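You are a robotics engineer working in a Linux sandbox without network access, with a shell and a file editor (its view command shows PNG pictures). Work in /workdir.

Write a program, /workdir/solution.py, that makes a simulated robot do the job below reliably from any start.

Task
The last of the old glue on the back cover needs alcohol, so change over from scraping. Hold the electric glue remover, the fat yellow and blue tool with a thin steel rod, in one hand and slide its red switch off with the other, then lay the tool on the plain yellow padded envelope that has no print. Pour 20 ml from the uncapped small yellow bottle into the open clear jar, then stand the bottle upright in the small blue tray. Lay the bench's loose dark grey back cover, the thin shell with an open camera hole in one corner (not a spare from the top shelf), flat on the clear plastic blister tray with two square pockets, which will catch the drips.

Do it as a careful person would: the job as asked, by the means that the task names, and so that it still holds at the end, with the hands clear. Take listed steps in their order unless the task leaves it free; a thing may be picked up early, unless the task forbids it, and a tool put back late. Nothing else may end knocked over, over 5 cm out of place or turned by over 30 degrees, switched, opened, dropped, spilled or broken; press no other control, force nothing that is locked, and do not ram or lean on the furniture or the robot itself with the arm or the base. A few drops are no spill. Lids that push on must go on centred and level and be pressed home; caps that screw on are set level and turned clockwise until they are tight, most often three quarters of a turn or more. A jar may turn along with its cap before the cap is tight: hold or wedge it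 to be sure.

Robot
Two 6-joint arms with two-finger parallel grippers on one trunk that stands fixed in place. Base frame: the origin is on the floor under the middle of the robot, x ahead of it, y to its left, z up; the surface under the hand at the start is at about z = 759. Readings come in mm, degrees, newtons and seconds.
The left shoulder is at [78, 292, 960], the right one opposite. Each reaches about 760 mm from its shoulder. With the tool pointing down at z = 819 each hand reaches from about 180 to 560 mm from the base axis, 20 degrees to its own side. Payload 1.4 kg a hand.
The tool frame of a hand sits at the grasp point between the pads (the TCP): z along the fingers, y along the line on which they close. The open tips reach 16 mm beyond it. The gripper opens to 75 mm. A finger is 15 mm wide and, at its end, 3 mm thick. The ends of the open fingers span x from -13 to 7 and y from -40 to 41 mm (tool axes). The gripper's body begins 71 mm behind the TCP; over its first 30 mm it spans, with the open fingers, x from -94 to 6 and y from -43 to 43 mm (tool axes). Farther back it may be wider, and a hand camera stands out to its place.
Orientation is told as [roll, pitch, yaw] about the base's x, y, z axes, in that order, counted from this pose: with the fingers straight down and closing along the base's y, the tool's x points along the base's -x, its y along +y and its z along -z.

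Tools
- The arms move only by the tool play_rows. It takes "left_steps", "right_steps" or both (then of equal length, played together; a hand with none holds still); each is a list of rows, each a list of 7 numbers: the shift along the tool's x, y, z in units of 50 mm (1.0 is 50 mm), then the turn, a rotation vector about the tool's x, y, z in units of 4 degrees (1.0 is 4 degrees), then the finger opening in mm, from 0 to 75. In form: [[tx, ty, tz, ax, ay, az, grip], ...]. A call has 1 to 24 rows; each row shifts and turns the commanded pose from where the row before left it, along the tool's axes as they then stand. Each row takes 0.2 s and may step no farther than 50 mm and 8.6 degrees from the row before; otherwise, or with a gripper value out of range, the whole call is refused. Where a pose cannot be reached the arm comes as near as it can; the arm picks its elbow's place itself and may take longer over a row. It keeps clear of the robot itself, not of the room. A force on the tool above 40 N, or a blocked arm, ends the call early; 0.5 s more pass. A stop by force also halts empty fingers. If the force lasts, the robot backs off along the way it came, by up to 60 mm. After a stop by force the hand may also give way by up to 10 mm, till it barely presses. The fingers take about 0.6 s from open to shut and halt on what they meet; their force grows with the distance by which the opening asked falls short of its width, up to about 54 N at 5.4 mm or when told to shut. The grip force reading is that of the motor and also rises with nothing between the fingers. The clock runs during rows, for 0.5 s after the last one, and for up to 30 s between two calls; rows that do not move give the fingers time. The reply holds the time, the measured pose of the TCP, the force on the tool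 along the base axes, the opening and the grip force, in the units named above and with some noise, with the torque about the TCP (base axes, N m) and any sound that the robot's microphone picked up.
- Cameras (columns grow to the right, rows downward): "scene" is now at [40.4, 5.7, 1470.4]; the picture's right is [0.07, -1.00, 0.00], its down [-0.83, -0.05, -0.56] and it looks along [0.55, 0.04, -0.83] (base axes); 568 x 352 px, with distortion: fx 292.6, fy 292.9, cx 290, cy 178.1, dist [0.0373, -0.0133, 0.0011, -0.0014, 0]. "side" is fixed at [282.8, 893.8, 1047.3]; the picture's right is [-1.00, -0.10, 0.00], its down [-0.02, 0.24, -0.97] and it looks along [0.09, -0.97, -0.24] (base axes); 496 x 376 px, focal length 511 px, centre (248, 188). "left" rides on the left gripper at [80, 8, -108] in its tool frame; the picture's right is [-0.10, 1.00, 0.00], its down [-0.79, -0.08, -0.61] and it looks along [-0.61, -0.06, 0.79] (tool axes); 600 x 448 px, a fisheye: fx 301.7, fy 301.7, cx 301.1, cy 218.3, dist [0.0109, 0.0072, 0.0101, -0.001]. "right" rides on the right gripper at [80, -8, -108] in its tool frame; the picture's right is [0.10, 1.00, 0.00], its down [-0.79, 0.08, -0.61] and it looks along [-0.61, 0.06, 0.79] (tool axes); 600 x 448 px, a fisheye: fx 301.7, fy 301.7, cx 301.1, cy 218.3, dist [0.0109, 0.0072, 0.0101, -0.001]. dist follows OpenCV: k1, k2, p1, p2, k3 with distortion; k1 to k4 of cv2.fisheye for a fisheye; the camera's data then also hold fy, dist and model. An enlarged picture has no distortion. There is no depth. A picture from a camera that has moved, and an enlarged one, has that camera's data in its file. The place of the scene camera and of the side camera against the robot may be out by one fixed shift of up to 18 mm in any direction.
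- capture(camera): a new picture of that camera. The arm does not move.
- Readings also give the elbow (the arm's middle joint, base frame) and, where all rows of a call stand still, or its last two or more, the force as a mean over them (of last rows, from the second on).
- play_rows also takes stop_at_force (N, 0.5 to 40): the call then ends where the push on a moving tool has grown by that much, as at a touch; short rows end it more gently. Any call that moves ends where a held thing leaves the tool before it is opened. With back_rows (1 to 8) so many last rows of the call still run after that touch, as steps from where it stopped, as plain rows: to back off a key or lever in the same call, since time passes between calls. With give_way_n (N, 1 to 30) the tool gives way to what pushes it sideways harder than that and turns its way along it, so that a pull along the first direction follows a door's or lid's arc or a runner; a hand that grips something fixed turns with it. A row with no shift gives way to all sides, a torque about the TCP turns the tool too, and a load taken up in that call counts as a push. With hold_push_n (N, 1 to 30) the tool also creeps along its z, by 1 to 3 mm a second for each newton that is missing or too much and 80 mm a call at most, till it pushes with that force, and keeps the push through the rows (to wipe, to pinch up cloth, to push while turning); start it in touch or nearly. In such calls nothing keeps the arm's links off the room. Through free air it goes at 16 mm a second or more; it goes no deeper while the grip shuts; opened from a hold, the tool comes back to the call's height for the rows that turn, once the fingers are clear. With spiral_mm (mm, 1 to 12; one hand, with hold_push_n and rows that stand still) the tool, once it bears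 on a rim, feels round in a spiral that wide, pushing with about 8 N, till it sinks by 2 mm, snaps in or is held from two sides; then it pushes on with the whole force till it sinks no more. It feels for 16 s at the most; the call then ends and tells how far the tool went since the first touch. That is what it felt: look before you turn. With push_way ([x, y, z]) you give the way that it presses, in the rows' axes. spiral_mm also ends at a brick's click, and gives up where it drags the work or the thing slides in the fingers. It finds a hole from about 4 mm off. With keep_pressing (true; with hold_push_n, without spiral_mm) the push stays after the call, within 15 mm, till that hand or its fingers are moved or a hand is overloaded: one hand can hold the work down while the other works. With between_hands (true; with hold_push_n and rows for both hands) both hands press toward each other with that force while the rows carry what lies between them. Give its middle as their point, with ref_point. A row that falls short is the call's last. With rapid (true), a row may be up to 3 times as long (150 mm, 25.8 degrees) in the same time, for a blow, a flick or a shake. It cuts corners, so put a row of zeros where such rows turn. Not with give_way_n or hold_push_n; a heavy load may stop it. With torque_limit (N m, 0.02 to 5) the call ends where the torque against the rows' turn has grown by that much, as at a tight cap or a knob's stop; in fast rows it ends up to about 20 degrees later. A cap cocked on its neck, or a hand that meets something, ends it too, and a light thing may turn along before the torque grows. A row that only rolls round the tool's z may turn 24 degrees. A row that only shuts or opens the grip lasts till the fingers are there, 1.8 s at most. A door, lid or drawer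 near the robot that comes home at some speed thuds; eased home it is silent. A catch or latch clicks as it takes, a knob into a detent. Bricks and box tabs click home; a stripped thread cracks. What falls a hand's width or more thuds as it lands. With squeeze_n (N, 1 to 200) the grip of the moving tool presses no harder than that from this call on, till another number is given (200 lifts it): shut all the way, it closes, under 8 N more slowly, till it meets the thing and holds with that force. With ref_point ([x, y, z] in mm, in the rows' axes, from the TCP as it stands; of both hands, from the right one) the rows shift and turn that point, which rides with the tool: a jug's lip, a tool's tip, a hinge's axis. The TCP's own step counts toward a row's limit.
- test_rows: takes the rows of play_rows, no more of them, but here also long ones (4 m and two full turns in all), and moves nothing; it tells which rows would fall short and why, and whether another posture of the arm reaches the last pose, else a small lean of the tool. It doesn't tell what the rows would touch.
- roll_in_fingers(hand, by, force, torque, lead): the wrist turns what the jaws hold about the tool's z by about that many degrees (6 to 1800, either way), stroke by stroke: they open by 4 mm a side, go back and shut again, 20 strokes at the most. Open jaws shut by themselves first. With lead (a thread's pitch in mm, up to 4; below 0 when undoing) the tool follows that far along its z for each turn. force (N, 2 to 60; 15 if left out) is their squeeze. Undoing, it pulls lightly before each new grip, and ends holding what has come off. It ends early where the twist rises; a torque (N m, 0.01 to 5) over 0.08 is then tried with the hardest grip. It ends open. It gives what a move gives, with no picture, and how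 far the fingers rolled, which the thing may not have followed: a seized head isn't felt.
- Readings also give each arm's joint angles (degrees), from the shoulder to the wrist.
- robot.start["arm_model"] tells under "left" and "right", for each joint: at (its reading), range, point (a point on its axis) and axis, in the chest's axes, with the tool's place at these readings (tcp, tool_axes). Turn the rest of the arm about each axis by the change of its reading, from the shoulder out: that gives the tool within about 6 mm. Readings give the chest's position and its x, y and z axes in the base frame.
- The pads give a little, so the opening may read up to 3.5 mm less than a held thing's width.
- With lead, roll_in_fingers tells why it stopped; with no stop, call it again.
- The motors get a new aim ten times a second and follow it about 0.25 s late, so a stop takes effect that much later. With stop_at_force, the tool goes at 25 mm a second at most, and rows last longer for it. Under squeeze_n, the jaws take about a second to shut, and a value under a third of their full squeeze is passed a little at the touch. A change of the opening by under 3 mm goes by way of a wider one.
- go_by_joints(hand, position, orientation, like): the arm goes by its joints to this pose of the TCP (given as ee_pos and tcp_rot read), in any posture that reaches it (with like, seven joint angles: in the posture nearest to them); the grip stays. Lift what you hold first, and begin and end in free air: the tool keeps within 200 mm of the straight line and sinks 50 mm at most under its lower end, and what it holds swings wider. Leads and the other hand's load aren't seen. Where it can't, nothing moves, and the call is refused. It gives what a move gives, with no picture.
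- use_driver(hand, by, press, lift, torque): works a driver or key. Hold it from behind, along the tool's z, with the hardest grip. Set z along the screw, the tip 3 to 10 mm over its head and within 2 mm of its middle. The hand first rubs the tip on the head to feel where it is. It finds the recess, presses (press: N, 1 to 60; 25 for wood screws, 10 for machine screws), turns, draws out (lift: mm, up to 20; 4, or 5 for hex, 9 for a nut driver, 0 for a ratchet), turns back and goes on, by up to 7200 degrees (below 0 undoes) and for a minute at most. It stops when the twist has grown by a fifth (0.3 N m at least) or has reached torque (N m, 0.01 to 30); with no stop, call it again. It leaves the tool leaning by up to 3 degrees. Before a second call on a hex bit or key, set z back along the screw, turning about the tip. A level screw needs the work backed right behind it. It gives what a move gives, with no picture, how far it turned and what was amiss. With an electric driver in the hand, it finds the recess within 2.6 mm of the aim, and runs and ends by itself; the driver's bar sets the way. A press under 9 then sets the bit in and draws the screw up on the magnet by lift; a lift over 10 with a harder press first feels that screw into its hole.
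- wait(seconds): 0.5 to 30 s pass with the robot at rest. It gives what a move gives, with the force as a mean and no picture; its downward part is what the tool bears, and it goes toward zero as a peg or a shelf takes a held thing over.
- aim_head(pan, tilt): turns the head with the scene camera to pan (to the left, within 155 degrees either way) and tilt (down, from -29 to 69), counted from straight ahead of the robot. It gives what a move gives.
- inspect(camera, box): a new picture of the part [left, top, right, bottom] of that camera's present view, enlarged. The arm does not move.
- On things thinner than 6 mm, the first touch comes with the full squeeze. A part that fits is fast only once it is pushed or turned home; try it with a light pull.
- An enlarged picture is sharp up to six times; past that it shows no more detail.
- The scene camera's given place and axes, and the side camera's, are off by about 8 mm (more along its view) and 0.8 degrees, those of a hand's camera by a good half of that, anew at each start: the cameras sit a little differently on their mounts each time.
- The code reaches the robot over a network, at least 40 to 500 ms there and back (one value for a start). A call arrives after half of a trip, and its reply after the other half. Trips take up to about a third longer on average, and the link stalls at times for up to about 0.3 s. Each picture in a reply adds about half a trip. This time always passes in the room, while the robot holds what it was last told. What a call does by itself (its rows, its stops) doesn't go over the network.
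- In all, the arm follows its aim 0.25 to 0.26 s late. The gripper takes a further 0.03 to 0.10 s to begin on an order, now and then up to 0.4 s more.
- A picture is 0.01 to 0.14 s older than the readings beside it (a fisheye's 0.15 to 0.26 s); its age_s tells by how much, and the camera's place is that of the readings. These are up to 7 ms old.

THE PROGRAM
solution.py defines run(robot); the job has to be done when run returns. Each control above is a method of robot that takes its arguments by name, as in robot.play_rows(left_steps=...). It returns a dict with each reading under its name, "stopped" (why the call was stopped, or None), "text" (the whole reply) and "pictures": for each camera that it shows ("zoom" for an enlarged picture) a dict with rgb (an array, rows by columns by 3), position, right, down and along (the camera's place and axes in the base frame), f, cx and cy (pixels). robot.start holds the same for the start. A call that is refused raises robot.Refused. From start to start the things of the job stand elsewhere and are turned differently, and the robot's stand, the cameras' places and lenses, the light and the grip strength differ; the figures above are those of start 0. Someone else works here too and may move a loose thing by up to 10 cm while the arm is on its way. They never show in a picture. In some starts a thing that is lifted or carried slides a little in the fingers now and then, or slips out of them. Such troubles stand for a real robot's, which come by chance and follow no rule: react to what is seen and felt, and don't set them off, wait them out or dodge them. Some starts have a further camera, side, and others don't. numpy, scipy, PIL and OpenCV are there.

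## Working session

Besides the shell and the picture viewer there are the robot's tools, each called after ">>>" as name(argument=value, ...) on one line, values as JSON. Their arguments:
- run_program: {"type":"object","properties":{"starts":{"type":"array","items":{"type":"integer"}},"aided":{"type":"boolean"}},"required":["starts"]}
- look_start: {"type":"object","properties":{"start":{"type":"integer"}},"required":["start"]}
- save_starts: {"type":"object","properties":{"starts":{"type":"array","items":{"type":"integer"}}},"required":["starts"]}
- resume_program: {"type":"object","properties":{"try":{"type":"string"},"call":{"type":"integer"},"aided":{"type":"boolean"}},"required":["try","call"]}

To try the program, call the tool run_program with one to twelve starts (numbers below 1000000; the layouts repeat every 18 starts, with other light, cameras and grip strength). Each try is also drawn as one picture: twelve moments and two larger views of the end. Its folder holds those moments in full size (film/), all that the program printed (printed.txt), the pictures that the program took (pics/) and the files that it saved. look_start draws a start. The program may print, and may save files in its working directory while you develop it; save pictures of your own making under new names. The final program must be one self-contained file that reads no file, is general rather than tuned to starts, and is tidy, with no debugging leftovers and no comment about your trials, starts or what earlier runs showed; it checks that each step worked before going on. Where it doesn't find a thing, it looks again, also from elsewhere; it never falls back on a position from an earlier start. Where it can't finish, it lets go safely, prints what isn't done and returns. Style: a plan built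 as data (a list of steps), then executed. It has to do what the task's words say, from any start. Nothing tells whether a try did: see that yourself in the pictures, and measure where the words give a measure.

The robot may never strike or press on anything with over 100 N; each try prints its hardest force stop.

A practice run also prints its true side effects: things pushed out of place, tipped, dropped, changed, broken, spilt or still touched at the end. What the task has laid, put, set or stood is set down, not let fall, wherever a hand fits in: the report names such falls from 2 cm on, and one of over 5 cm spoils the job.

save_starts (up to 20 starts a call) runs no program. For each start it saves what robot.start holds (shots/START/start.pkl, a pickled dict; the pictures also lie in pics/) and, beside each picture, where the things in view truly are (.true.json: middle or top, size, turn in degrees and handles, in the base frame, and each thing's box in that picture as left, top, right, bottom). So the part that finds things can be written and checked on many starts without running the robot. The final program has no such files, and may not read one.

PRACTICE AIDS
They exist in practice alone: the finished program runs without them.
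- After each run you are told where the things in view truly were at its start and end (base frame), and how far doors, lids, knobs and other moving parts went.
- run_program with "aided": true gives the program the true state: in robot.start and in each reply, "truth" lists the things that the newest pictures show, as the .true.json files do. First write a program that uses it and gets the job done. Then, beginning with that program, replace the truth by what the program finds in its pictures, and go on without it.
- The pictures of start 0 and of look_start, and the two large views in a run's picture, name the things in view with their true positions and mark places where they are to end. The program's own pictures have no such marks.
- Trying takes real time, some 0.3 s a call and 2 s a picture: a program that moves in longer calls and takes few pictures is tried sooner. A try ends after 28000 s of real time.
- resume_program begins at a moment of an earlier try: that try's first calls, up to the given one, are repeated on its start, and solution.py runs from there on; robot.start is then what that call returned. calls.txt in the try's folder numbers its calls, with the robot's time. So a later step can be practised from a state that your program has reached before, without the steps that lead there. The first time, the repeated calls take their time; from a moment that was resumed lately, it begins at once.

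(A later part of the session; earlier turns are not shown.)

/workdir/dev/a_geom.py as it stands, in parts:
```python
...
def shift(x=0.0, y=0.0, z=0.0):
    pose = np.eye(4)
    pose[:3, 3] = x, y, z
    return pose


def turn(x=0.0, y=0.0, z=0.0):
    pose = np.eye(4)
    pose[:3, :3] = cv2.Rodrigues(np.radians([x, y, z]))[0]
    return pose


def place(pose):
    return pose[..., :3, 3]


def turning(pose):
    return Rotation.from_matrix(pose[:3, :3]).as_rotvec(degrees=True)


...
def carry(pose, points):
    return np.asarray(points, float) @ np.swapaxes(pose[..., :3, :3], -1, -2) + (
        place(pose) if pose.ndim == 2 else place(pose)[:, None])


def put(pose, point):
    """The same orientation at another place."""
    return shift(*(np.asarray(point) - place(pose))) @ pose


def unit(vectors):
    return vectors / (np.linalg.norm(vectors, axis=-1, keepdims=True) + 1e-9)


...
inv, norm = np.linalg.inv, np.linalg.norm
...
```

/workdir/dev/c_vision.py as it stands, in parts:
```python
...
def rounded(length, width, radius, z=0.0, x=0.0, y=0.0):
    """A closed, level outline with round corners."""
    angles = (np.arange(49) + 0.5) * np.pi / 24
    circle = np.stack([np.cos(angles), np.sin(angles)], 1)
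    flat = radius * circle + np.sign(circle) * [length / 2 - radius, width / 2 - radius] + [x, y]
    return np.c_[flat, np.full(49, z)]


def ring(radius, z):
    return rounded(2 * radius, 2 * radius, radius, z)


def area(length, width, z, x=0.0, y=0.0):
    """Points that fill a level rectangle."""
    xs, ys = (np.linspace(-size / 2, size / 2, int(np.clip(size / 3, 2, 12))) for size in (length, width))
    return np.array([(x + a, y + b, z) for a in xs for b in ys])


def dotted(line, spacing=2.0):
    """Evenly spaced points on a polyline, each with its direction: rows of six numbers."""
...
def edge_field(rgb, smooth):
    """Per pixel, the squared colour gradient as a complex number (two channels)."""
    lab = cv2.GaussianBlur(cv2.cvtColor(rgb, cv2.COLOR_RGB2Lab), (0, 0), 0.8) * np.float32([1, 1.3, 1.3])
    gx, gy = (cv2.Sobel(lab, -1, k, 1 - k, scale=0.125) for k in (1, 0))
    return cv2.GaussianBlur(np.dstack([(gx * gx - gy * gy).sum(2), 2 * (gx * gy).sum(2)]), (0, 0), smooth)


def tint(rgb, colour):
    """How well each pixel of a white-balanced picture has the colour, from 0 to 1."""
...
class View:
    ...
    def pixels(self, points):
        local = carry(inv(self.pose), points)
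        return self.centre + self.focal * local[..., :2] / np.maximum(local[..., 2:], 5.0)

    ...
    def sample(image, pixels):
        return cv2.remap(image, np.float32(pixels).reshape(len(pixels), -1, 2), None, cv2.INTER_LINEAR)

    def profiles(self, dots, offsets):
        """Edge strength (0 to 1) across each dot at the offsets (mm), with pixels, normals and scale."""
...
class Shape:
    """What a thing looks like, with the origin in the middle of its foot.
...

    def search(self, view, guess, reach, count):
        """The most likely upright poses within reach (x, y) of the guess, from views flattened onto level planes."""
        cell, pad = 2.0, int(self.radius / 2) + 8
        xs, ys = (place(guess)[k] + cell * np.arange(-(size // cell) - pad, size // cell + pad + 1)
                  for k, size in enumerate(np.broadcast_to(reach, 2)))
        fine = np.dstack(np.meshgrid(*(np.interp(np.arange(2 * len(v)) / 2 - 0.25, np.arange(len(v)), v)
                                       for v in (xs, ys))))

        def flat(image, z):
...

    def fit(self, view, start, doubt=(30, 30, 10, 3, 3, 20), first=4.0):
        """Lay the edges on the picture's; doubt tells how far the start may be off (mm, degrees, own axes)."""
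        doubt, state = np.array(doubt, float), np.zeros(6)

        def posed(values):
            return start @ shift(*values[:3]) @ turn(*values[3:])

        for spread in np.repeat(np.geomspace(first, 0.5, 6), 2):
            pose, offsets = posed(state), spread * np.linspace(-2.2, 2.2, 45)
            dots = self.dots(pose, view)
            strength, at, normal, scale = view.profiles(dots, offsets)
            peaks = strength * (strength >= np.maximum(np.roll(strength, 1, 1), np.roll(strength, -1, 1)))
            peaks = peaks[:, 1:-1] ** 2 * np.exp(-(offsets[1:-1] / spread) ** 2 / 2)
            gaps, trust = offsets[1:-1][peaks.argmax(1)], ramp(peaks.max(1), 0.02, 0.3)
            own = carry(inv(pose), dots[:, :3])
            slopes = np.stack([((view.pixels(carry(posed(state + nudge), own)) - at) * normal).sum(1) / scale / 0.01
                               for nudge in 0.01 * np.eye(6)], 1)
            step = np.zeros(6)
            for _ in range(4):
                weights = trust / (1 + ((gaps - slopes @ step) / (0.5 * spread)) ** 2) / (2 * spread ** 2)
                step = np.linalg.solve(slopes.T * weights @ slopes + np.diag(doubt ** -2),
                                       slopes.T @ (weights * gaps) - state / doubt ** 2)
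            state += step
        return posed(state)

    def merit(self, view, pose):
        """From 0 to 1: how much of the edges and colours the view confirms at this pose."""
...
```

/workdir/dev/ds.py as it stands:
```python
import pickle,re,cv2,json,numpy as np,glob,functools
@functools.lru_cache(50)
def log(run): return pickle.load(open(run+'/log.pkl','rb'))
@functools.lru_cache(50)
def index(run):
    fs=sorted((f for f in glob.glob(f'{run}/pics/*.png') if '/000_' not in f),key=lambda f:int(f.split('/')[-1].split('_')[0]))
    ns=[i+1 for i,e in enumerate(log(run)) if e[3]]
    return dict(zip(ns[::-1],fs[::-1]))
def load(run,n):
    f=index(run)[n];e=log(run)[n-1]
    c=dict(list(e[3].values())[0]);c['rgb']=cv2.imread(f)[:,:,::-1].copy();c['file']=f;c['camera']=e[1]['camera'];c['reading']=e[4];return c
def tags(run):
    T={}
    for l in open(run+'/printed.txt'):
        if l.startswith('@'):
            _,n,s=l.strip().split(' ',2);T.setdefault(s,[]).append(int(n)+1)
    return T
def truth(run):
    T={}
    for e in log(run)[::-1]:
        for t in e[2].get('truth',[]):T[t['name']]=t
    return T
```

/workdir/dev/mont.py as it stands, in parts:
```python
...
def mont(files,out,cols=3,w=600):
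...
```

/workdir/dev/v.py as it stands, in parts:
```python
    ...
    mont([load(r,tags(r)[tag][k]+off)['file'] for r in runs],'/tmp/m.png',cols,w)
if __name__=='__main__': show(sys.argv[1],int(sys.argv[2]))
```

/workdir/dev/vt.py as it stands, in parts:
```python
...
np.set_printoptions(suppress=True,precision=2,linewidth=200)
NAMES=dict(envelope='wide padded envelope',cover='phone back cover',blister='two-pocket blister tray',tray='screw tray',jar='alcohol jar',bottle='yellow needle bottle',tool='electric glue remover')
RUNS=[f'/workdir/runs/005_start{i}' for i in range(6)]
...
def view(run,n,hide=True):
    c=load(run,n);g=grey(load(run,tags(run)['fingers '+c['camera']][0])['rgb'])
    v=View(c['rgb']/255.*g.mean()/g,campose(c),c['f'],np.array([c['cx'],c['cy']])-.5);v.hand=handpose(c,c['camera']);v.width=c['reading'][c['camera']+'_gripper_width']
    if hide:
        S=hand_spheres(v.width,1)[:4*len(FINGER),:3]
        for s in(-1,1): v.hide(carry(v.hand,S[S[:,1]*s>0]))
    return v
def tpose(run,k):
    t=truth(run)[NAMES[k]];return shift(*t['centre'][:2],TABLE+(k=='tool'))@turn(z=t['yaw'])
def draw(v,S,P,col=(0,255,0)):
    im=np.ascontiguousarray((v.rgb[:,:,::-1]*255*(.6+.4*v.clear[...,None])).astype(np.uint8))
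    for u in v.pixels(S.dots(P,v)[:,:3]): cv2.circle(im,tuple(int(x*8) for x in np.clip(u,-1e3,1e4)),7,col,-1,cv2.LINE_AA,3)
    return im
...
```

View /tmp/m.png

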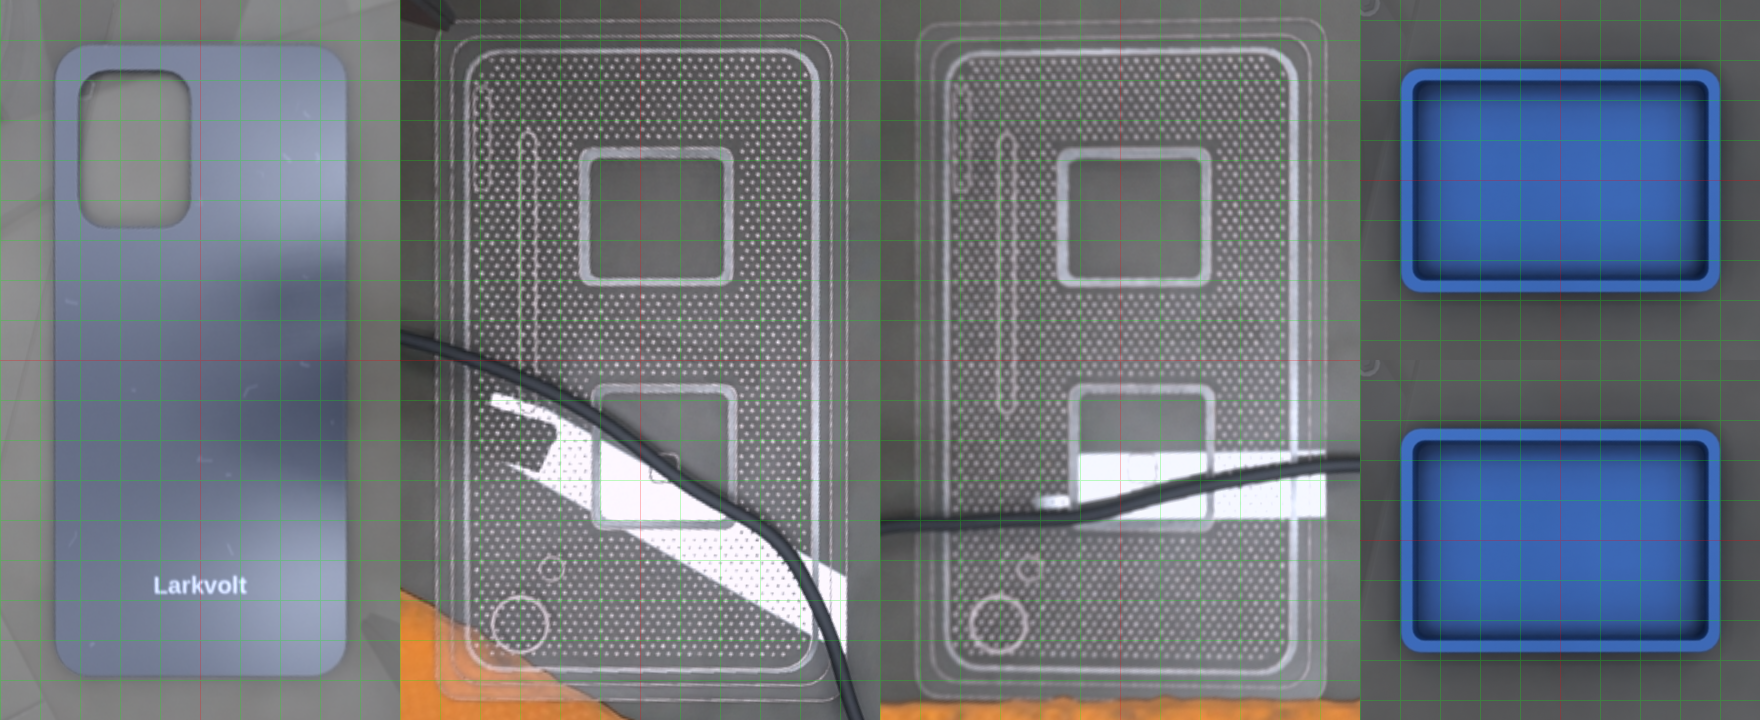

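View /tmp/m2.png

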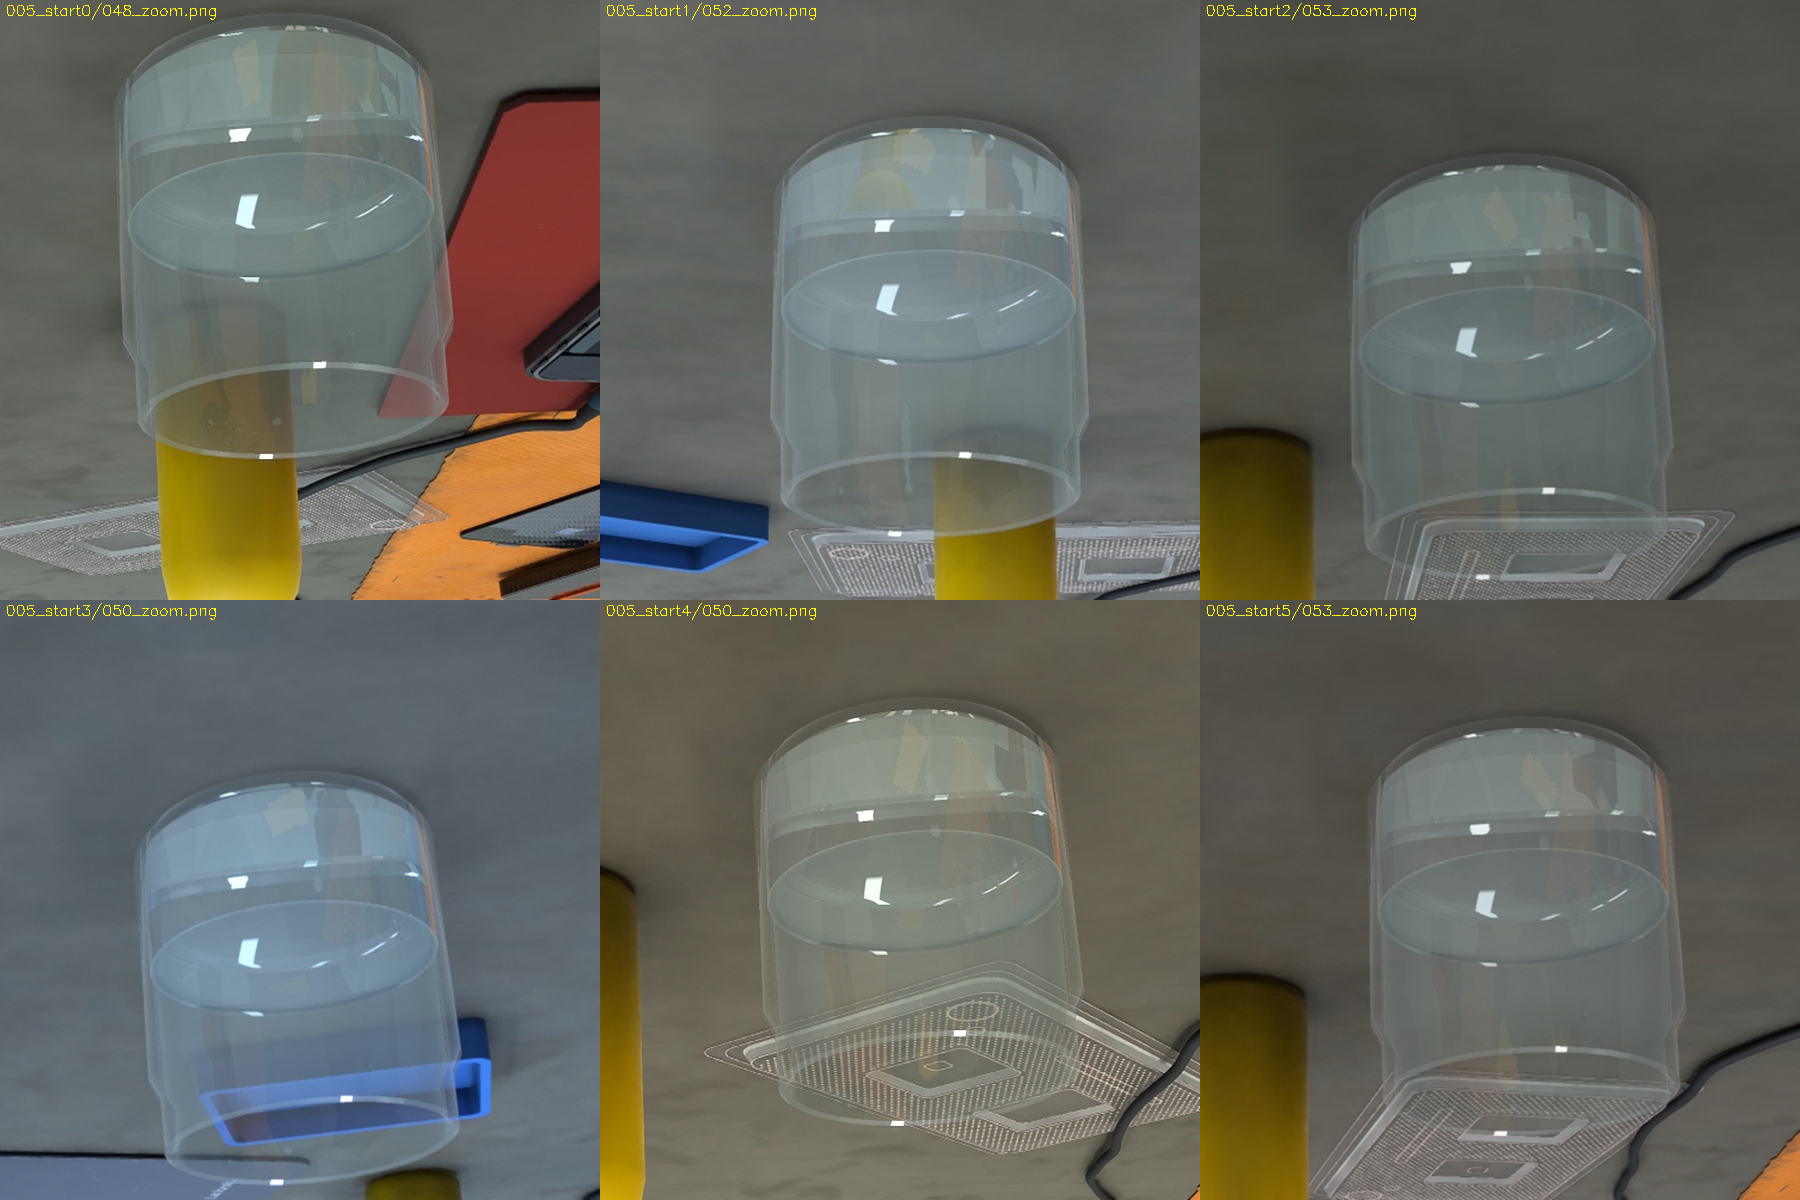

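```bash
cd /workdir/dev; cat > t5.py <<'E'
from vt import *
S=Shape(30,64,0,lines=[ring(27.4,63.7),ring(28.3,22)],solids=[np.vstack([ring(28.5,0),ring(30,2),ring(30,51)])])
rs=np.arange(24,32,.1);zs=np.arange(-3,68,.2);M=[]
ims=[]
for r in RUNS:
    v=view(r,tags(r)['jarside'][0]);T=tpose(r,'jar')
    t0=time.time();c=S.search(v,put(np.eye(4),place(T)),50,4);Ps=[S.fit(v,p) for p in c];m=[S.merit(v,p) for p in Ps];P=Ps[np.argmax(m)]
    print(np.array(m),place(P)-place(T),P[:3,2]*57)
    ims.append(draw(v,S,P))
    base=dotted(ring(1,0),.06);base[:,:3]=unit(base[:,:3]);A=np.zeros((len(zs),len(rs)))
    for j,rr in enumerate(rs):
        d=np.vstack([base*[rr,rr,1,1,1,1]+[0,0,z,0,0,0] for z in zs]);d=np.c_[carry(P,d[:,:3]),d[:,3:]@P[:3,:3].T]
        A[:,j]=np.concatenate([v.profiles(q,np.zeros(1))[0] for q in np.array_split(d,2)]).reshape(len(zs),-1).mean(1)
    M.append(A)
    from scipy.ndimage import maximum_filter
    pk=np.argwhere((A==maximum_filter(A,7))&(A>.17));print('   ',[(round(rs[j],1),round(zs[i],1),round(A[i,j],2)) for i,j in pk].__repr__().replace('np.float64',''))
mont(ims,'/tmp/m.png',3,450)
E
python t5.py
```

```text
[0.66 0.64 0.65 0.46] [ -2.57  -1.92 -10.27] [-0.31 -0.77 56.99]
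    [((28.5), (-2.8), (0.36)), ((25.6), (-2.2), (0.32)), ((28.5), (-0.2), (0.35)), ((31.2), (1.2), (0.25)), ((30.3), (2.0), (0.3)), ((31.3), (2.6), (0.26)), ((29.3), (13.6), (0.22)), ((29.7), (13.6), (0.22)), ((28.1), (14.4), (0.22)), ((25.3), (15.6), (0.24)), ((24.0), (16.2), (0.24)), ((29.7), (17.8), (0.19)), ((24.4), (22.0), (0.18)), ((30.9), (22.6), (0.29)), ((29.0), (24.6), (0.49)), ((24.9), (25.8), (0.18)), ((30.8), (25.8), (0.25)), ((30.8), (44.2), (0.18)), ((28.9), (44.6), (0.17)), ((25.2), (45.4), (0.19)), ((27.4), (45.6), (0.17)), ((30.9), (47.6), (0.18)), ((31.7), (61.0), (0.24)), ((28.8), (63.0), (0.62)), ((27.7), (63.8), (0.65)), ((29.9), (65.0), (0.34)), ((30.7), (65.2), (0.33)), ((31.4), (65.4), (0.33)), ((25.8), (67.0), (0.19)), ((25.6), (67.8), (0.19))]
[0.64 0.62 0.44 0.34] [  7.09 -15.77   1.6 ] [-3.3   0.76 56.9 ]
    [((24.0), (-3.0), (0.29)), ((29.0), (-2.0), (0.32)), ((27.2), (-0.8), (0.36)), ((28.4), (0.2), (0.33)), ((29.8), (0.8), (0.33)), ((31.7), (1.8), (0.25)), ((29.2), (13.8), (0.21)), ((29.7), (14.0), (0.22)), ((28.0), (15.0), (0.24)), ((26.3), (15.4), (0.24)), ((25.2), (16.0), (0.23)), ((29.1), (16.6), (0.18)), ((29.5), (16.8), (0.18)), ((30.2), (17.4), (0.18)), ((24.0), (22.2), (0.18)), ((31.7), (22.2), (0.25)), ((30.9), (22.4), (0.25)), ((30.4), (23.4), (0.25)), ((30.0), (23.6), (0.25)), ((28.7), (24.6), (0.47)), ((24.0), (25.4), (0.17)), ((25.6), (25.8), (0.19)), ((30.8), (45.8), (0.21)), ((27.7), (46.2), (0.18)), ((28.5), (46.4), (0.17)), ((30.7), (61.8), (0.27)), ((28.6), (63.0), (0.52)), ((27.4), (63.6), (0.56)), ((24.3), (64.8), (0.33)), ((24.7), (64.8), (0.33)), ((31.9), (65.4), (0.2))]
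[0.32 0.65 0.59 0.31] [  2.93 -11.92  10.42] [-2.07 -2.37 56.91]
    [((24.9), (-3.0), (0.33)), ((28.3), (-3.0), (0.25)), ((26.0), (-2.2), (0.35)), ((28.4), (-1.4), (0.27)), ((29.6), (-0.6), (0.3)), ((28.2), (-0.2), (0.31)), ((26.7), (14.2), (0.19)), ((28.4), (14.2), (0.17)), ((30.2), (15.6), (0.22)), ((27.7), (15.8), (0.22)), ((28.8), (16.2), (0.22)), ((25.8), (17.6), (0.19)), ((26.2), (17.6), (0.19)), ((24.0), (20.0), (0.22)), ((25.1), (20.6), (0.22)), ((25.6), (20.8), (0.22)), ((26.6), (21.2), (0.23)), ((27.5), (21.8), (0.25)), ((28.5), (22.6), (0.25)), ((28.9), (22.8), (0.25)), ((30.7), (23.8), (0.27)), ((28.1), (25.8), (0.22)), ((24.1), (27.0), (0.18)), ((25.9), (27.4), (0.2)), ((25.8), (52.2), (0.17)), ((28.9), (52.2), (0.18)), ((25.6), (58.4), (0.24)), ((26.7), (58.8), (0.24)), ((24.6), (59.2), (0.26)), ((25.4), (59.6), (0.28)), ((27.1), (60.0), (0.26)), ((29.1), (60.4), (0.22)), ((30.0), (61.0), (0.21)), ((30.9), (61.0), (0.21)), ((31.7), (61.4), (0.21)), ((27.8), (63.2), (0.31)), ((25.0), (63.4), (0.32)), ((25.7), (63.4), (0.32)), ((26.8), (63.4), (0.31)), ((29.2), (64.2), (0.28)), ((29.9), (64.4), (0.28)), ((31.5), (64.6), (0.25)), ((24.2), (65.2), (0.25)), ((25.1), (65.6), (0.23)), ((29.5), (66.6), (0.18)), ((31.0), (67.0), (0.22))]
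[0.39 0.61 0.58 0.51] [  1.66 -36.35   2.8 ] [ 1.35 -1.94 56.95]
    [((28.7), (-3.0), (0.26)), ((25.2), (-2.6), (0.35)), ((27.1), (-1.0), (0.36)), ((28.7), (0.0), (0.36)), ((31.8), (1.6), (0.32)), ((29.1), (15.4), (0.21)), ((30.0), (15.4), (0.21)), ((28.1), (16.0), (0.2)), ((31.9), (16.4), (0.22)), ((30.3), (17.2), (0.24)), ((31.3), (17.2), (0.25)), ((27.4), (18.2), (0.18)), ((26.9), (18.4), (0.19)), ((28.5), (19.0), (0.19)), ((29.2), (19.0), (0.18)), ((24.0), (21.4), (0.26)), ((25.2), (22.0), (0.23)), ((26.5), (22.6), (0.24)), ((28.8), (23.8), (0.27)), ((30.0), (24.8), (0.26)), ((31.9), (26.0), (0.28)), ((30.2), (27.2), (0.29)), ((25.7), (28.8), (0.23)), ((25.3), (29.0), (0.23)), ((28.3), (29.0), (0.23)), ((24.8), (29.2), (0.23)), ((27.8), (29.2), (0.23)), ((31.8), (44.8), (0.26)), ((30.0), (45.2), (0.24)), ((29.3), (45.4), (0.24)), ((24.0), (46.8), (0.22)), ((31.7), (50.8), (0.26)), ((30.1), (51.4), (0.25)), ((26.8), (52.2), (0.21)), ((27.3), (52.2), (0.22)), ((24.3), (52.8), (0.22)), ((24.0), (55.4), (0.18)), ((28.2), (58.6), (0.38)), ((30.2), (58.6), (0.42)), ((24.0), (61.4), (0.32)), ((27.9), (62.6), (0.38)), ((24.6), (62.8), (0.42)), ((25.3), (63.0), (0.43)), ((30.0), (63.2), (0.31)), ((26.7), (63.4), (0.45)), ((30.1), (64.2), (0.31)), ((30.8), (65.0), (0.3)), ((31.3), (65.0), (0.3)), ((29.7), (66.8), (0.37)), ((28.4), (67.4), (0.38)), ((24.8), (67.8), (0.41)), ((27.1), (67.8), (0.37))]
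[0.58 0.36 0.49 0.59] [  4.37 -16.87  -0.57] [ 1.79  2.53 56.92]
    [((28.1), (-3.0), (0.32)), ((25.3), (-2.2), (0.35)), ((27.6), (-0.6), (0.33)), ((28.7), (0.2), (0.35)), ((31.7), (2.2), (0.25)), ((28.5), (14.2), (0.23)), ((27.2), (14.6), (0.2)), ((25.0), (15.8), (0.25)), ((24.0), (16.2), (0.24)), ((30.8), (18.6), (0.17)), ((30.0), (22.6), (0.29)), ((28.1), (24.4), (0.39)), ((31.0), (26.2), (0.2)), ((24.1), (53.4), (0.24)), ((24.9), (53.4), (0.23)), ((24.5), (55.4), (0.29)), ((25.5), (55.4), (0.32)), ((31.3), (55.8), (0.27)), ((27.8), (56.6), (0.31)), ((28.9), (57.0), (0.32)), ((25.0), (57.6), (0.26)), ((30.5), (57.6), (0.28)), ((26.5), (58.4), (0.26)), ((27.0), (58.6), (0.26)), ((30.0), (59.4), (0.21)), ((31.5), (61.0), (0.33)), ((30.5), (61.6), (0.3)), ((28.3), (62.2), (0.21)), ((28.1), (63.2), (0.27)), ((25.7), (63.6), (0.26)), ((26.8), (63.6), (0.27)), ((27.3), (63.6), (0.27)), ((25.2), (63.8), (0.24)), ((24.0), (64.6), (0.22))]
[0.72 0.72 0.29 0.72] [  6.44 -17.01   2.4 ] [-1.57  3.11 56.89]
    [((28.2), (-3.0), (0.33)), ((25.6), (-2.4), (0.32)), ((27.0), (-1.4), (0.34)), ((28.6), (0.2), (0.35)), ((29.8), (1.0), (0.31)), ((29.6), (12.2), (0.2)), ((28.4), (12.6), (0.21)), ((26.7), (14.0), (0.18)), ((24.3), (14.8), (0.21)), ((30.0), (17.6), (0.17)), ((31.7), (20.2), (0.22)), ((30.1), (22.0), (0.28)), ((28.2), (24.0), (0.38)), ((30.5), (25.8), (0.24)), ((30.4), (48.4), (0.19)), ((27.1), (50.2), (0.17)), ((31.6), (60.8), (0.17)), ((31.2), (61.0), (0.17)), ((25.4), (61.8), (0.38)), ((25.7), (62.8), (0.38)), ((27.9), (63.4), (0.43)), ((27.3), (63.8), (0.44)), ((30.3), (64.0), (0.31)), ((28.9), (64.4), (0.34)), ((24.1), (64.8), (0.22)), ((31.7), (65.2), (0.27)), ((25.3), (65.4), (0.25)), ((27.9), (66.2), (0.21)), ((24.0), (67.0), (0.25)), ((26.2), (67.0), (0.27)), ((30.5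), (67.0), (0.18)), ((29.2), (67.4), (0.21)), ((25.2), (67.6), (0.25)), ((28.7), (67.6), (0.22)), ((27.0), (67.8), (0.26))]
```

View /tmp/m.png

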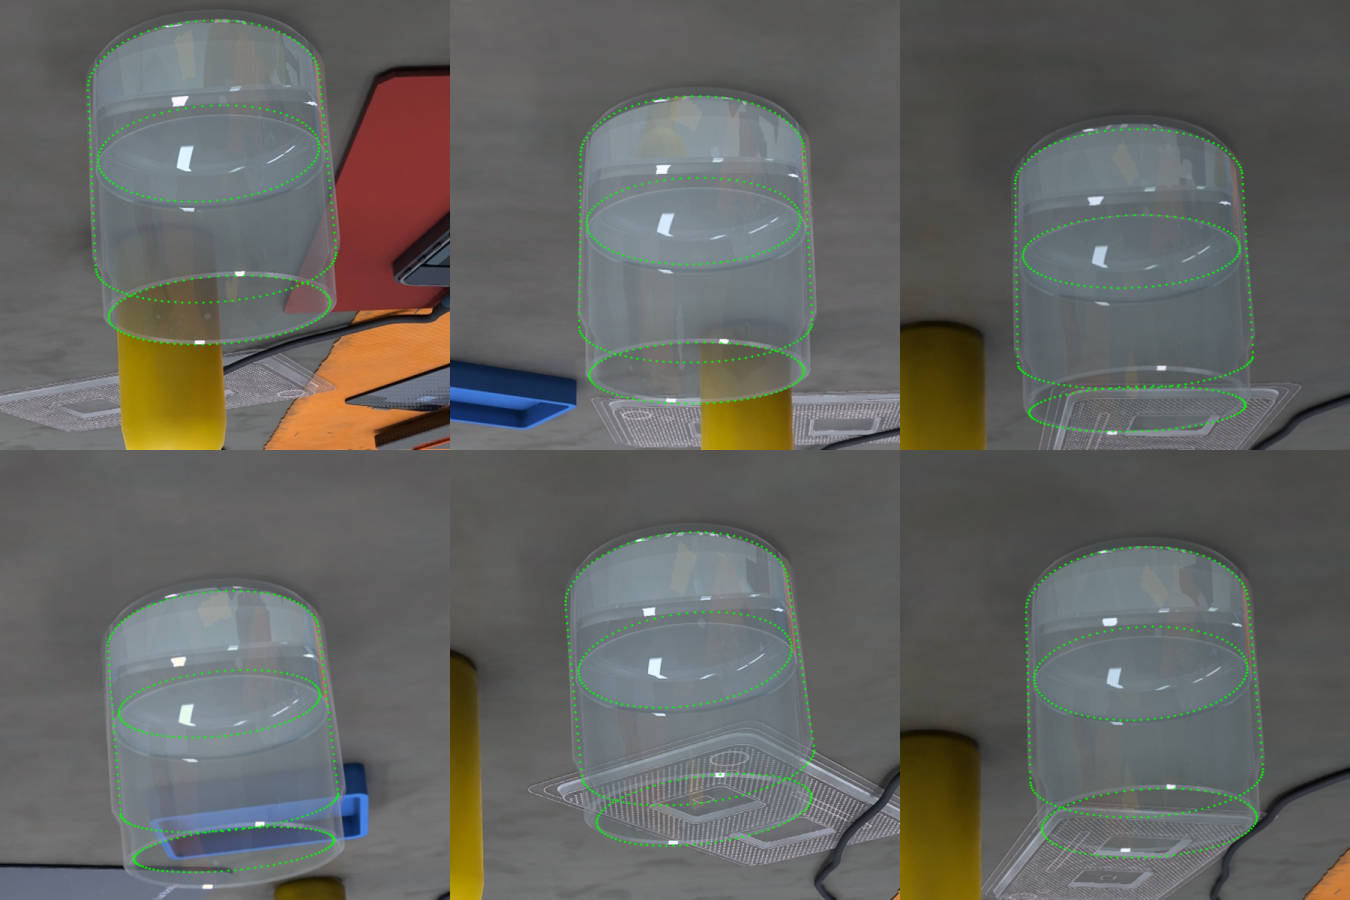

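```bash
cd /workdir/dev; cat > t6.py <<'E'
from vt import *
ims={}
acc={'in':[],'out':[]}
for r in RUNS:
  for h in('left','right'):
    v=view(r,tags(r)['fingers '+h][0],False)
    for s in(-1,1):
        X,Z=np.meshgrid(np.arange(-60,20,.2),np.arange(25,-45,-.2))
        acc['in'].append(v.sample(v.rgb,v.pixels(carry(v.hand,np.dstack([X,0*X+s*v.width/2,Z])))))
        Y,Z=np.meshgrid(np.arange(-20,40,.2),np.arange(25,-45,-.2))
        acc['out'].append(v.sample(v.rgb,v.pixels(carry(v.hand,np.dstack([0*Y+6,s*(v.width/2+Y),Z])))))
a=np.median(acc['in'],0).mean(2);b=np.median(acc['out'],0).mean(2)
for z in(17,16,15,14,12,10,8,6,3,0,-3,-6,-10,-14,-18,-22,-26,-30):
    i=int((25-z)*5);p=np.where(a[i,40:]<.25)[0];q=np.where(b[i]<.25)[0]
    print(z,'in x from',round(-52+p.min()*.2,1) if len(p) else None,' out y to',round(-20+q.max()*.2,1) if len(q) else None)
cv2.imwrite('/tmp/m.png',cv2.resize(np.hstack([a,b])*600,None,fx=1.5,fy=1.5))
E
python t6.py
```

```text
17 in x from -6.4  out y to 39.8
16 in x from -8.6  out y to 39.8
15 in x from -9.4  out y to 39.8
14 in x from -10.2  out y to 39.8
12 in x from -12.2  out y to 39.8
10 in x from -14.0  out y to 39.8
8 in x from -15.8  out y to 39.8
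6 in x from -17.8  out y to 39.8
3 in x from -20.4  out y to 39.8
0 in x from -22.2  out y to 39.8
-3 in x from -24.2  out y to 39.8
-6 in x from -26.4  out y to 39.8
-10 in x from -28.2  out y to 39.8
-14 in x from -31.0  out y to 39.8
-18 in x from -33.6  out y to 39.8
-22 in x from -35.6  out y to 39.8
-26 in x from -40.6  out y to 39.8
-30 in x from -52.0  out y to 39.8[ WARN:0@3.949] global loadsave.cpp:1063 imwrite_ Unsupported depth image for selected encoder is fallbacked to CV_8U.
```

View /tmp/m.png

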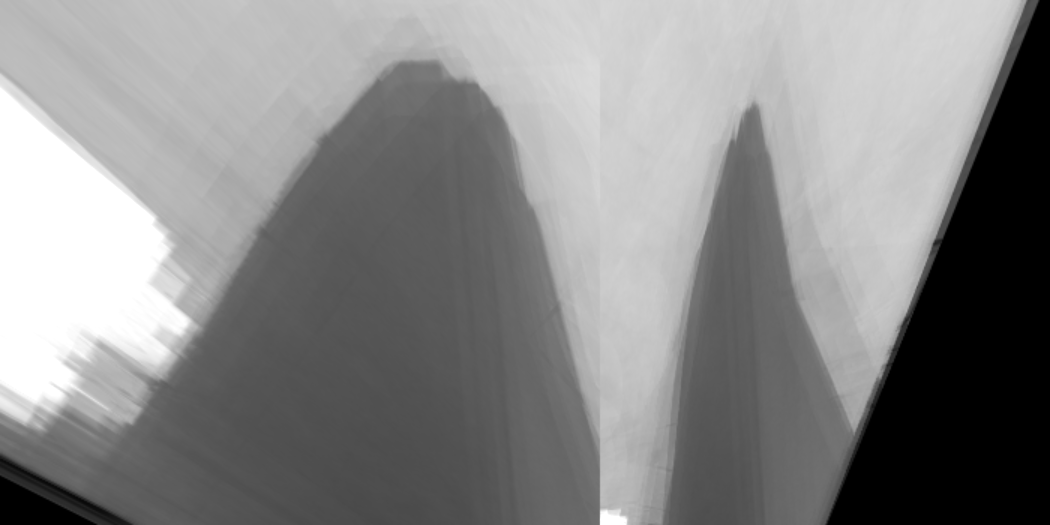

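```bash
cd /workdir/dev; python - <<'E'
import re
s=open('c_vision.py').read()
a=s.index('    def search(self');b=s.index('    def fit(self')
s=s[:a]+'''    def search(self, view, guess, reach, swing, count):
        """Likely (score, pose) within reach (x, y) and swing of the guess, from the view flattened layer by layer."""
        cell, pad = 2.0, int(self.radius / 2) + 10
        xs, ys = (cell * np.arange(-(size // cell) - pad, size // cell + pad + 1) for size in np.broadcast_to(reach, 2))
        fine = np.dstack(np.meshgrid(*(v[0] + cell * (np.arange(2 * len(v)) / 2 - 0.25) for v in (xs, ys))))

        def layer(image, z, measure):
            pixels = view.pixels(carry(guess, np.dstack([fine, np.full(fine.shape[:2], z)])))
            clear = cv2.erode(view.sample(view.clear, pixels), np.ones((5, 5)))
            return [cv2.GaussianBlur(cv2.resize(part * clear, (len(xs), len(ys)), interpolation=cv2.INTER_AREA),
                                     (0, 0), 0.9) for part in cv2.split(measure(view.sample(image, pixels)))]

        def directions(rgb):
            field = edge_field(rgb, 1.0)
            return field / (norm(field, axis=2, keepdims=True) + 1.0)

        terms = [(layer(tint(view.rgb, colour), points[0, 2], np.asarray)[0], points, weight / len(points), None)
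                 for colour, weight, points in self.patches]
        levels = np.round(self.lines[:, 2] / 6)
        for dots in (self.lines[levels == level] for level in np.unique(levels)):
            parts = layer(cv2.GaussianBlur(view.rgb, (0, 0), 0.7), dots[:, 2].mean(), directions)
            terms += [(part, dots, 2 / len(self.lines), wave) for part, wave in zip(parts, (np.cos, np.sin))]
        best, best_yaw = np.full((len(ys), len(xs)), -9.0, np.float32), np.zeros((len(ys), len(xs)))
        swing = min(swing, self.turns / 2)
        for yaw in np.arange(-swing, max(swing, 1), 5):
            score = 0
            for image, points, weight, wave in terms:
                if wave:
                    weight = weight * wave(2 * (np.arctan2(points[:, 4], points[:, 3]) + np.radians(yaw + 90)))
                cells = np.round(carry(turn(z=yaw), points[:, :3]) / cell).astype(int) + pad
                kernel = np.zeros((2 * pad + 1, 2 * pad + 1), np.float32)
                np.add.at(kernel, (cells[:, 1], cells[:, 0]), weight)
                score = score + cv2.filter2D(image, -1, kernel, borderType=cv2.BORDER_CONSTANT)
            best_yaw[score > best], best = yaw, np.maximum(best, score)
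        best, best_yaw, found = best[pad:-pad, pad:-pad].copy(), best_yaw[pad:-pad, pad:-pad], []
        for _ in range(count):
            row, column = np.unravel_index(best.argmax(), best.shape)
            pose = guess @ shift(xs[column + pad], ys[row + pad]) @ turn(z=best_yaw[row, column])
            found.append((best[row, column], pose))
            cv2.circle(best, (int(column), int(row)), 6, -9.0, -1)
        return found

    def find(self, view, guess, reach, swing=180, depths=(-0.06, 0, 0.06)):
        """The best pose near the guess and its merit; depths are the changes of distance to try, as fractions."""
        ray = place(guess) - place(view.pose)
        found = [item for depth in depths for item in self.search(view, shift(*ray * depth) @ guess, reach, swing, 4)]
        poses = [self.fit(view, pose) for _, pose in sorted(found, key=lambda item: -item[0])[:5]]
        return max(((pose, self.merit(view, pose)) for pose in poses), key=lambda item: item[1])

'''+s[b:]
open('c_vision.py','w').write(s)
E
cat > d_shapes.py <<'E'


def girdle(x, scale=1.0):
    """The glue remover's cross-section at x; its rod points along +x."""
    circle = ring(1.0, 0.0)[:, :2]
    section = np.sign(circle) * abs(circle) ** 0.7 * [17.5, 12.5] * scale
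    return np.c_[np.full(len(section), x), section[:, 0], section[:, 1] + 12.5]


def fingertips(opening):
    """The outline of both fingers as the hand's own camera sees it, tool frame."""
    inner = np.array([(-35.6, 0, -22), (-26.4, 0, -6), (-20.4, 0, 3), (-14, 0, 10), (-8.6, 0, 16), (-6, 0, 17), (-1.5, 0, 17)])
    outer = np.array([(6, 0.9, 11.3), (6, 2.4, 6.3), (6, 4.3, -5), (6, 6, -14.3), (6, 13.3, -31.7)])
    return Shape(0, 0, 0, lines=[(line + [0, opening / 2, 0]) * [1, s, 1] for line in (inner, outer) for s in (-1, 1)])


SHAPES = {
    "envelope": Shape(98, 3, 180, lines=[rounded(92, 172, 1, 2)],
                      patches=[("yellow", 1, area(80, 160, 2)), ("yellow", -1, rounded(104, 184, 4, 2))]),
    "cover": Shape(87, 2, 360, lines=[rounded(73, 158, 9, 1.5), rounded(28.3, 39.5, 7, 1.5, -16.3, 52.7)],
                   patches=[("slate", 0.4, area(62, 100, 2, 0, -22)), ("slate", -0.1, area(18, 28, 2, -16, 53))]),
    "blister": Shape(100, 4, 360, lines=[rounded(103, 170, 6, 1), rounded(87, 155, 9, 2.9),
                                         rounded(36, 32.5, 3, 2.9, 4, 36), rounded(34, 34, 3, 2.9, 6, -24)],
                     patches=[("glint", 0.5, rounded(72, 130, 5, 3))]),
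    "tray": Shape(49, 12, 180, lines=[rounded(80, 56, 6, 12), rounded(74, 50, 3, 12)],
                  patches=[("blue", 1, area(70, 46, 8)), ("blue", -0.5, rounded(100, 76, 10, 8))]),
    "jar": Shape(30, 64, 0, lines=[ring(27.3, 64), ring(28.3, 2)], solids=[np.vstack([ring(30, 0.5), ring(30, 51)])]),
    "bottle": Shape(18, 95, 0, lines=[ring(9, 95)], solids=[np.vstack([ring(17, 0), ring(18, 3), ring(18, 68)])],
                    patches=[("yellow", 1, ring(15, 10)), ("yellow", 1, ring(15, 65))]),
    "tool": Shape(55, 25, 360, lines=[rounded(17, 11, 0.5, 25, -2)], bands=[girdle(x) for x in (-36, -14, 9, 40)],
                  solids=[np.vstack([girdle(x, k) for x, k in ((-50.5, .55), (-47, .82), (-40, .97), (-30, 1), (30, 1), (42, .93), (50.5, .6))])],
                  patches=[("yellow", 1, area(16, 6, 23, -2, 10)), ("blue", 1, area(16, 4, 22, -2, -12)), ("pale", 1, area(24, 24, 24, 25)), ("yellow", 1, area(6, 14, 22, -42, 3))]),
}
E
cat > t3.py <<'E'
from vt import *
TAG=dict(cover='phone back cover',blister='two-pocket blister tray',tray='tray',jar='jar',bottle='bottle',tool='tool',jarside='jarside')
def mount(r,h):
    v=view(r,tags(r)['fingers '+h][0],False);S=fingertips(v.width);P=S.fit(v,v.hand,(4,4,4,.4,.4,.4));return P@inv(v.hand),inv(v.hand)@P,S.merit(v,P)
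def fits(k,pr=True):
    out=[];tag=TAG[k];off=k!='jarside';k=k.replace('side','')
    for r in RUNS:
        v=view(r,tags(r)[tag][0]+off);S=SHAPES[k];T=tpose(r,k);t0=time.time()
        P,m=S.find(v,T,50,180 if k=='blister' else 15)
        if pr:print(k,r[-1],'%.1fs %.2f'%(time.time()-t0,m),np.round(place(P)-place(T)),np.round(turning(P@inv(T)) if S.turns else P[:2,2]*57,1))
        out.append((v,P))
    return out
if __name__=='__main__':
    ims=[]
    for k in sys.argv[1:]:
        if k=='f':
            for r in RUNS:
                for h in('left','right'):
                    _,M,m=mount(r,h);print(h,place(M),turning(M),round(m,2))
            continue
        ims+=[draw(v,SHAPES[k.replace('side','')],P) for v,P in fits(k)]
    mont(ims,'/tmp/m.png',6 if len(ims)>6 else 3,300 if len(ims)>6 else 500)
E
python t3.py f blister jar jarside bottle
```

```text
left [10.36 -0.66 -4.48] [-0.01 -0.02  0.08] 1.0
right [-0.49  0.08  0.74] [-0.28 -0.01  0.02] 0.99
left [-2.63  2.39  3.43] [-0.03  0.03  0.02] 0.99
right [-2.96 -0.87  3.66] [-0.48  0.04  0.18] 0.99
left [-0.02  0.4  -1.12] [ 0.24 -0.02 -0.07] 0.98
right [ 5.3  -4.34 -4.81] [-0.32 -0.05  0.19] 0.99
left [-5.33 -2.2   1.93] [ 0.5  -0.03 -0.22] 0.99
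right [-3.24 -0.7  -1.08] [ 0.05 -0.01 -0.11] 0.99
left [ 3.51 -0.2   4.8 ] [ 0.28 -0.05 -0.16] 1.0
right [2.43 2.1  2.82] [-0.2   0.05  0.03] 0.99
left [2.16 2.41 5.12] [ 0.17 -0.04 -0.09] 0.99
right [ 0.76 -0.83 -8.59] [-0.11 -0.03  0.05] 0.97
blister 0 4.2s 0.97 [ 8. -6.  0.] [ -3.4   5.1 178.8]
blister 1 4.2s 0.95 [-9.  7. -5.] [  0.3   1.2 174.5]
blister 2 4.3s 0.98 [ 1. -2.  5.] [  0.5   2.3 179.6]
blister 3 4.2s 0.96 [ 2. -6.  4.] [  0.6   4.9 179.9]
blister 4 4.2s 0.96 [-5. -6. -1.] [  -0.5   -1.  -178.9]
blister 5 4.2s 0.98 [ 9. 11. 12.] [  -1.8    4.  -178.3]
jar 0 0.4s 0.91 [4. 3. 8.] [ 1.9 -1.6]
jar 1 0.3s 0.93 [ -5. -11.  -9.] [ 0.9 -1.2]
jar 2 0.3s 0.91 [-8. -3. -7.] [ 1.6 -2. ]
jar 3 0.5s 0.89 [ -9.   5. -16.] [ 1.8 -0.6]
jar 4 0.4s 0.93 [-0. -7. -3.] [1.2 0.7]
jar 5 0.5s 0.92 [ -1. -10.  -6.] [ 0. -1.]
jar 0 0.4s 0.72 [-3.  5. -9.] [-0.5 -1.2]
jar 1 0.4s 0.74 [  7. -10.   3.] [-3.6  0.3]
jar 2 0.4s 0.73 [  2. -12.   9.] [-1.6  1.3]
jar 3 0.4s 0.80 [  0. -24.   8.] [1.  1.5]
jar 4 0.5s 0.69 [  5. -30. -11.] [2.  1.1]
jar 5 0.4s 0.74 [  6. -12.   2.] [-1.7  1.6]
bottle 0 0.4s 0.87 [7. 1. 5.] [-0.6 -1.5]
bottle 1 0.4s 0.87 [ -7. -16. -10.] [-0.1  1.5]
bottle 2 0.4s 0.87 [ 0. -7.  1.] [-0.   2.9]
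bottle 3 0.5s 0.88 [ 9.  2. -2.] [1.3 1.5]
bottle 4 0.4s 0.88 [ -1. -10.  -4.] [0.4 1.1]
bottle 5 0.4s 0.99 [ -5. -12.  -5.] [-0.3  1. ]
```

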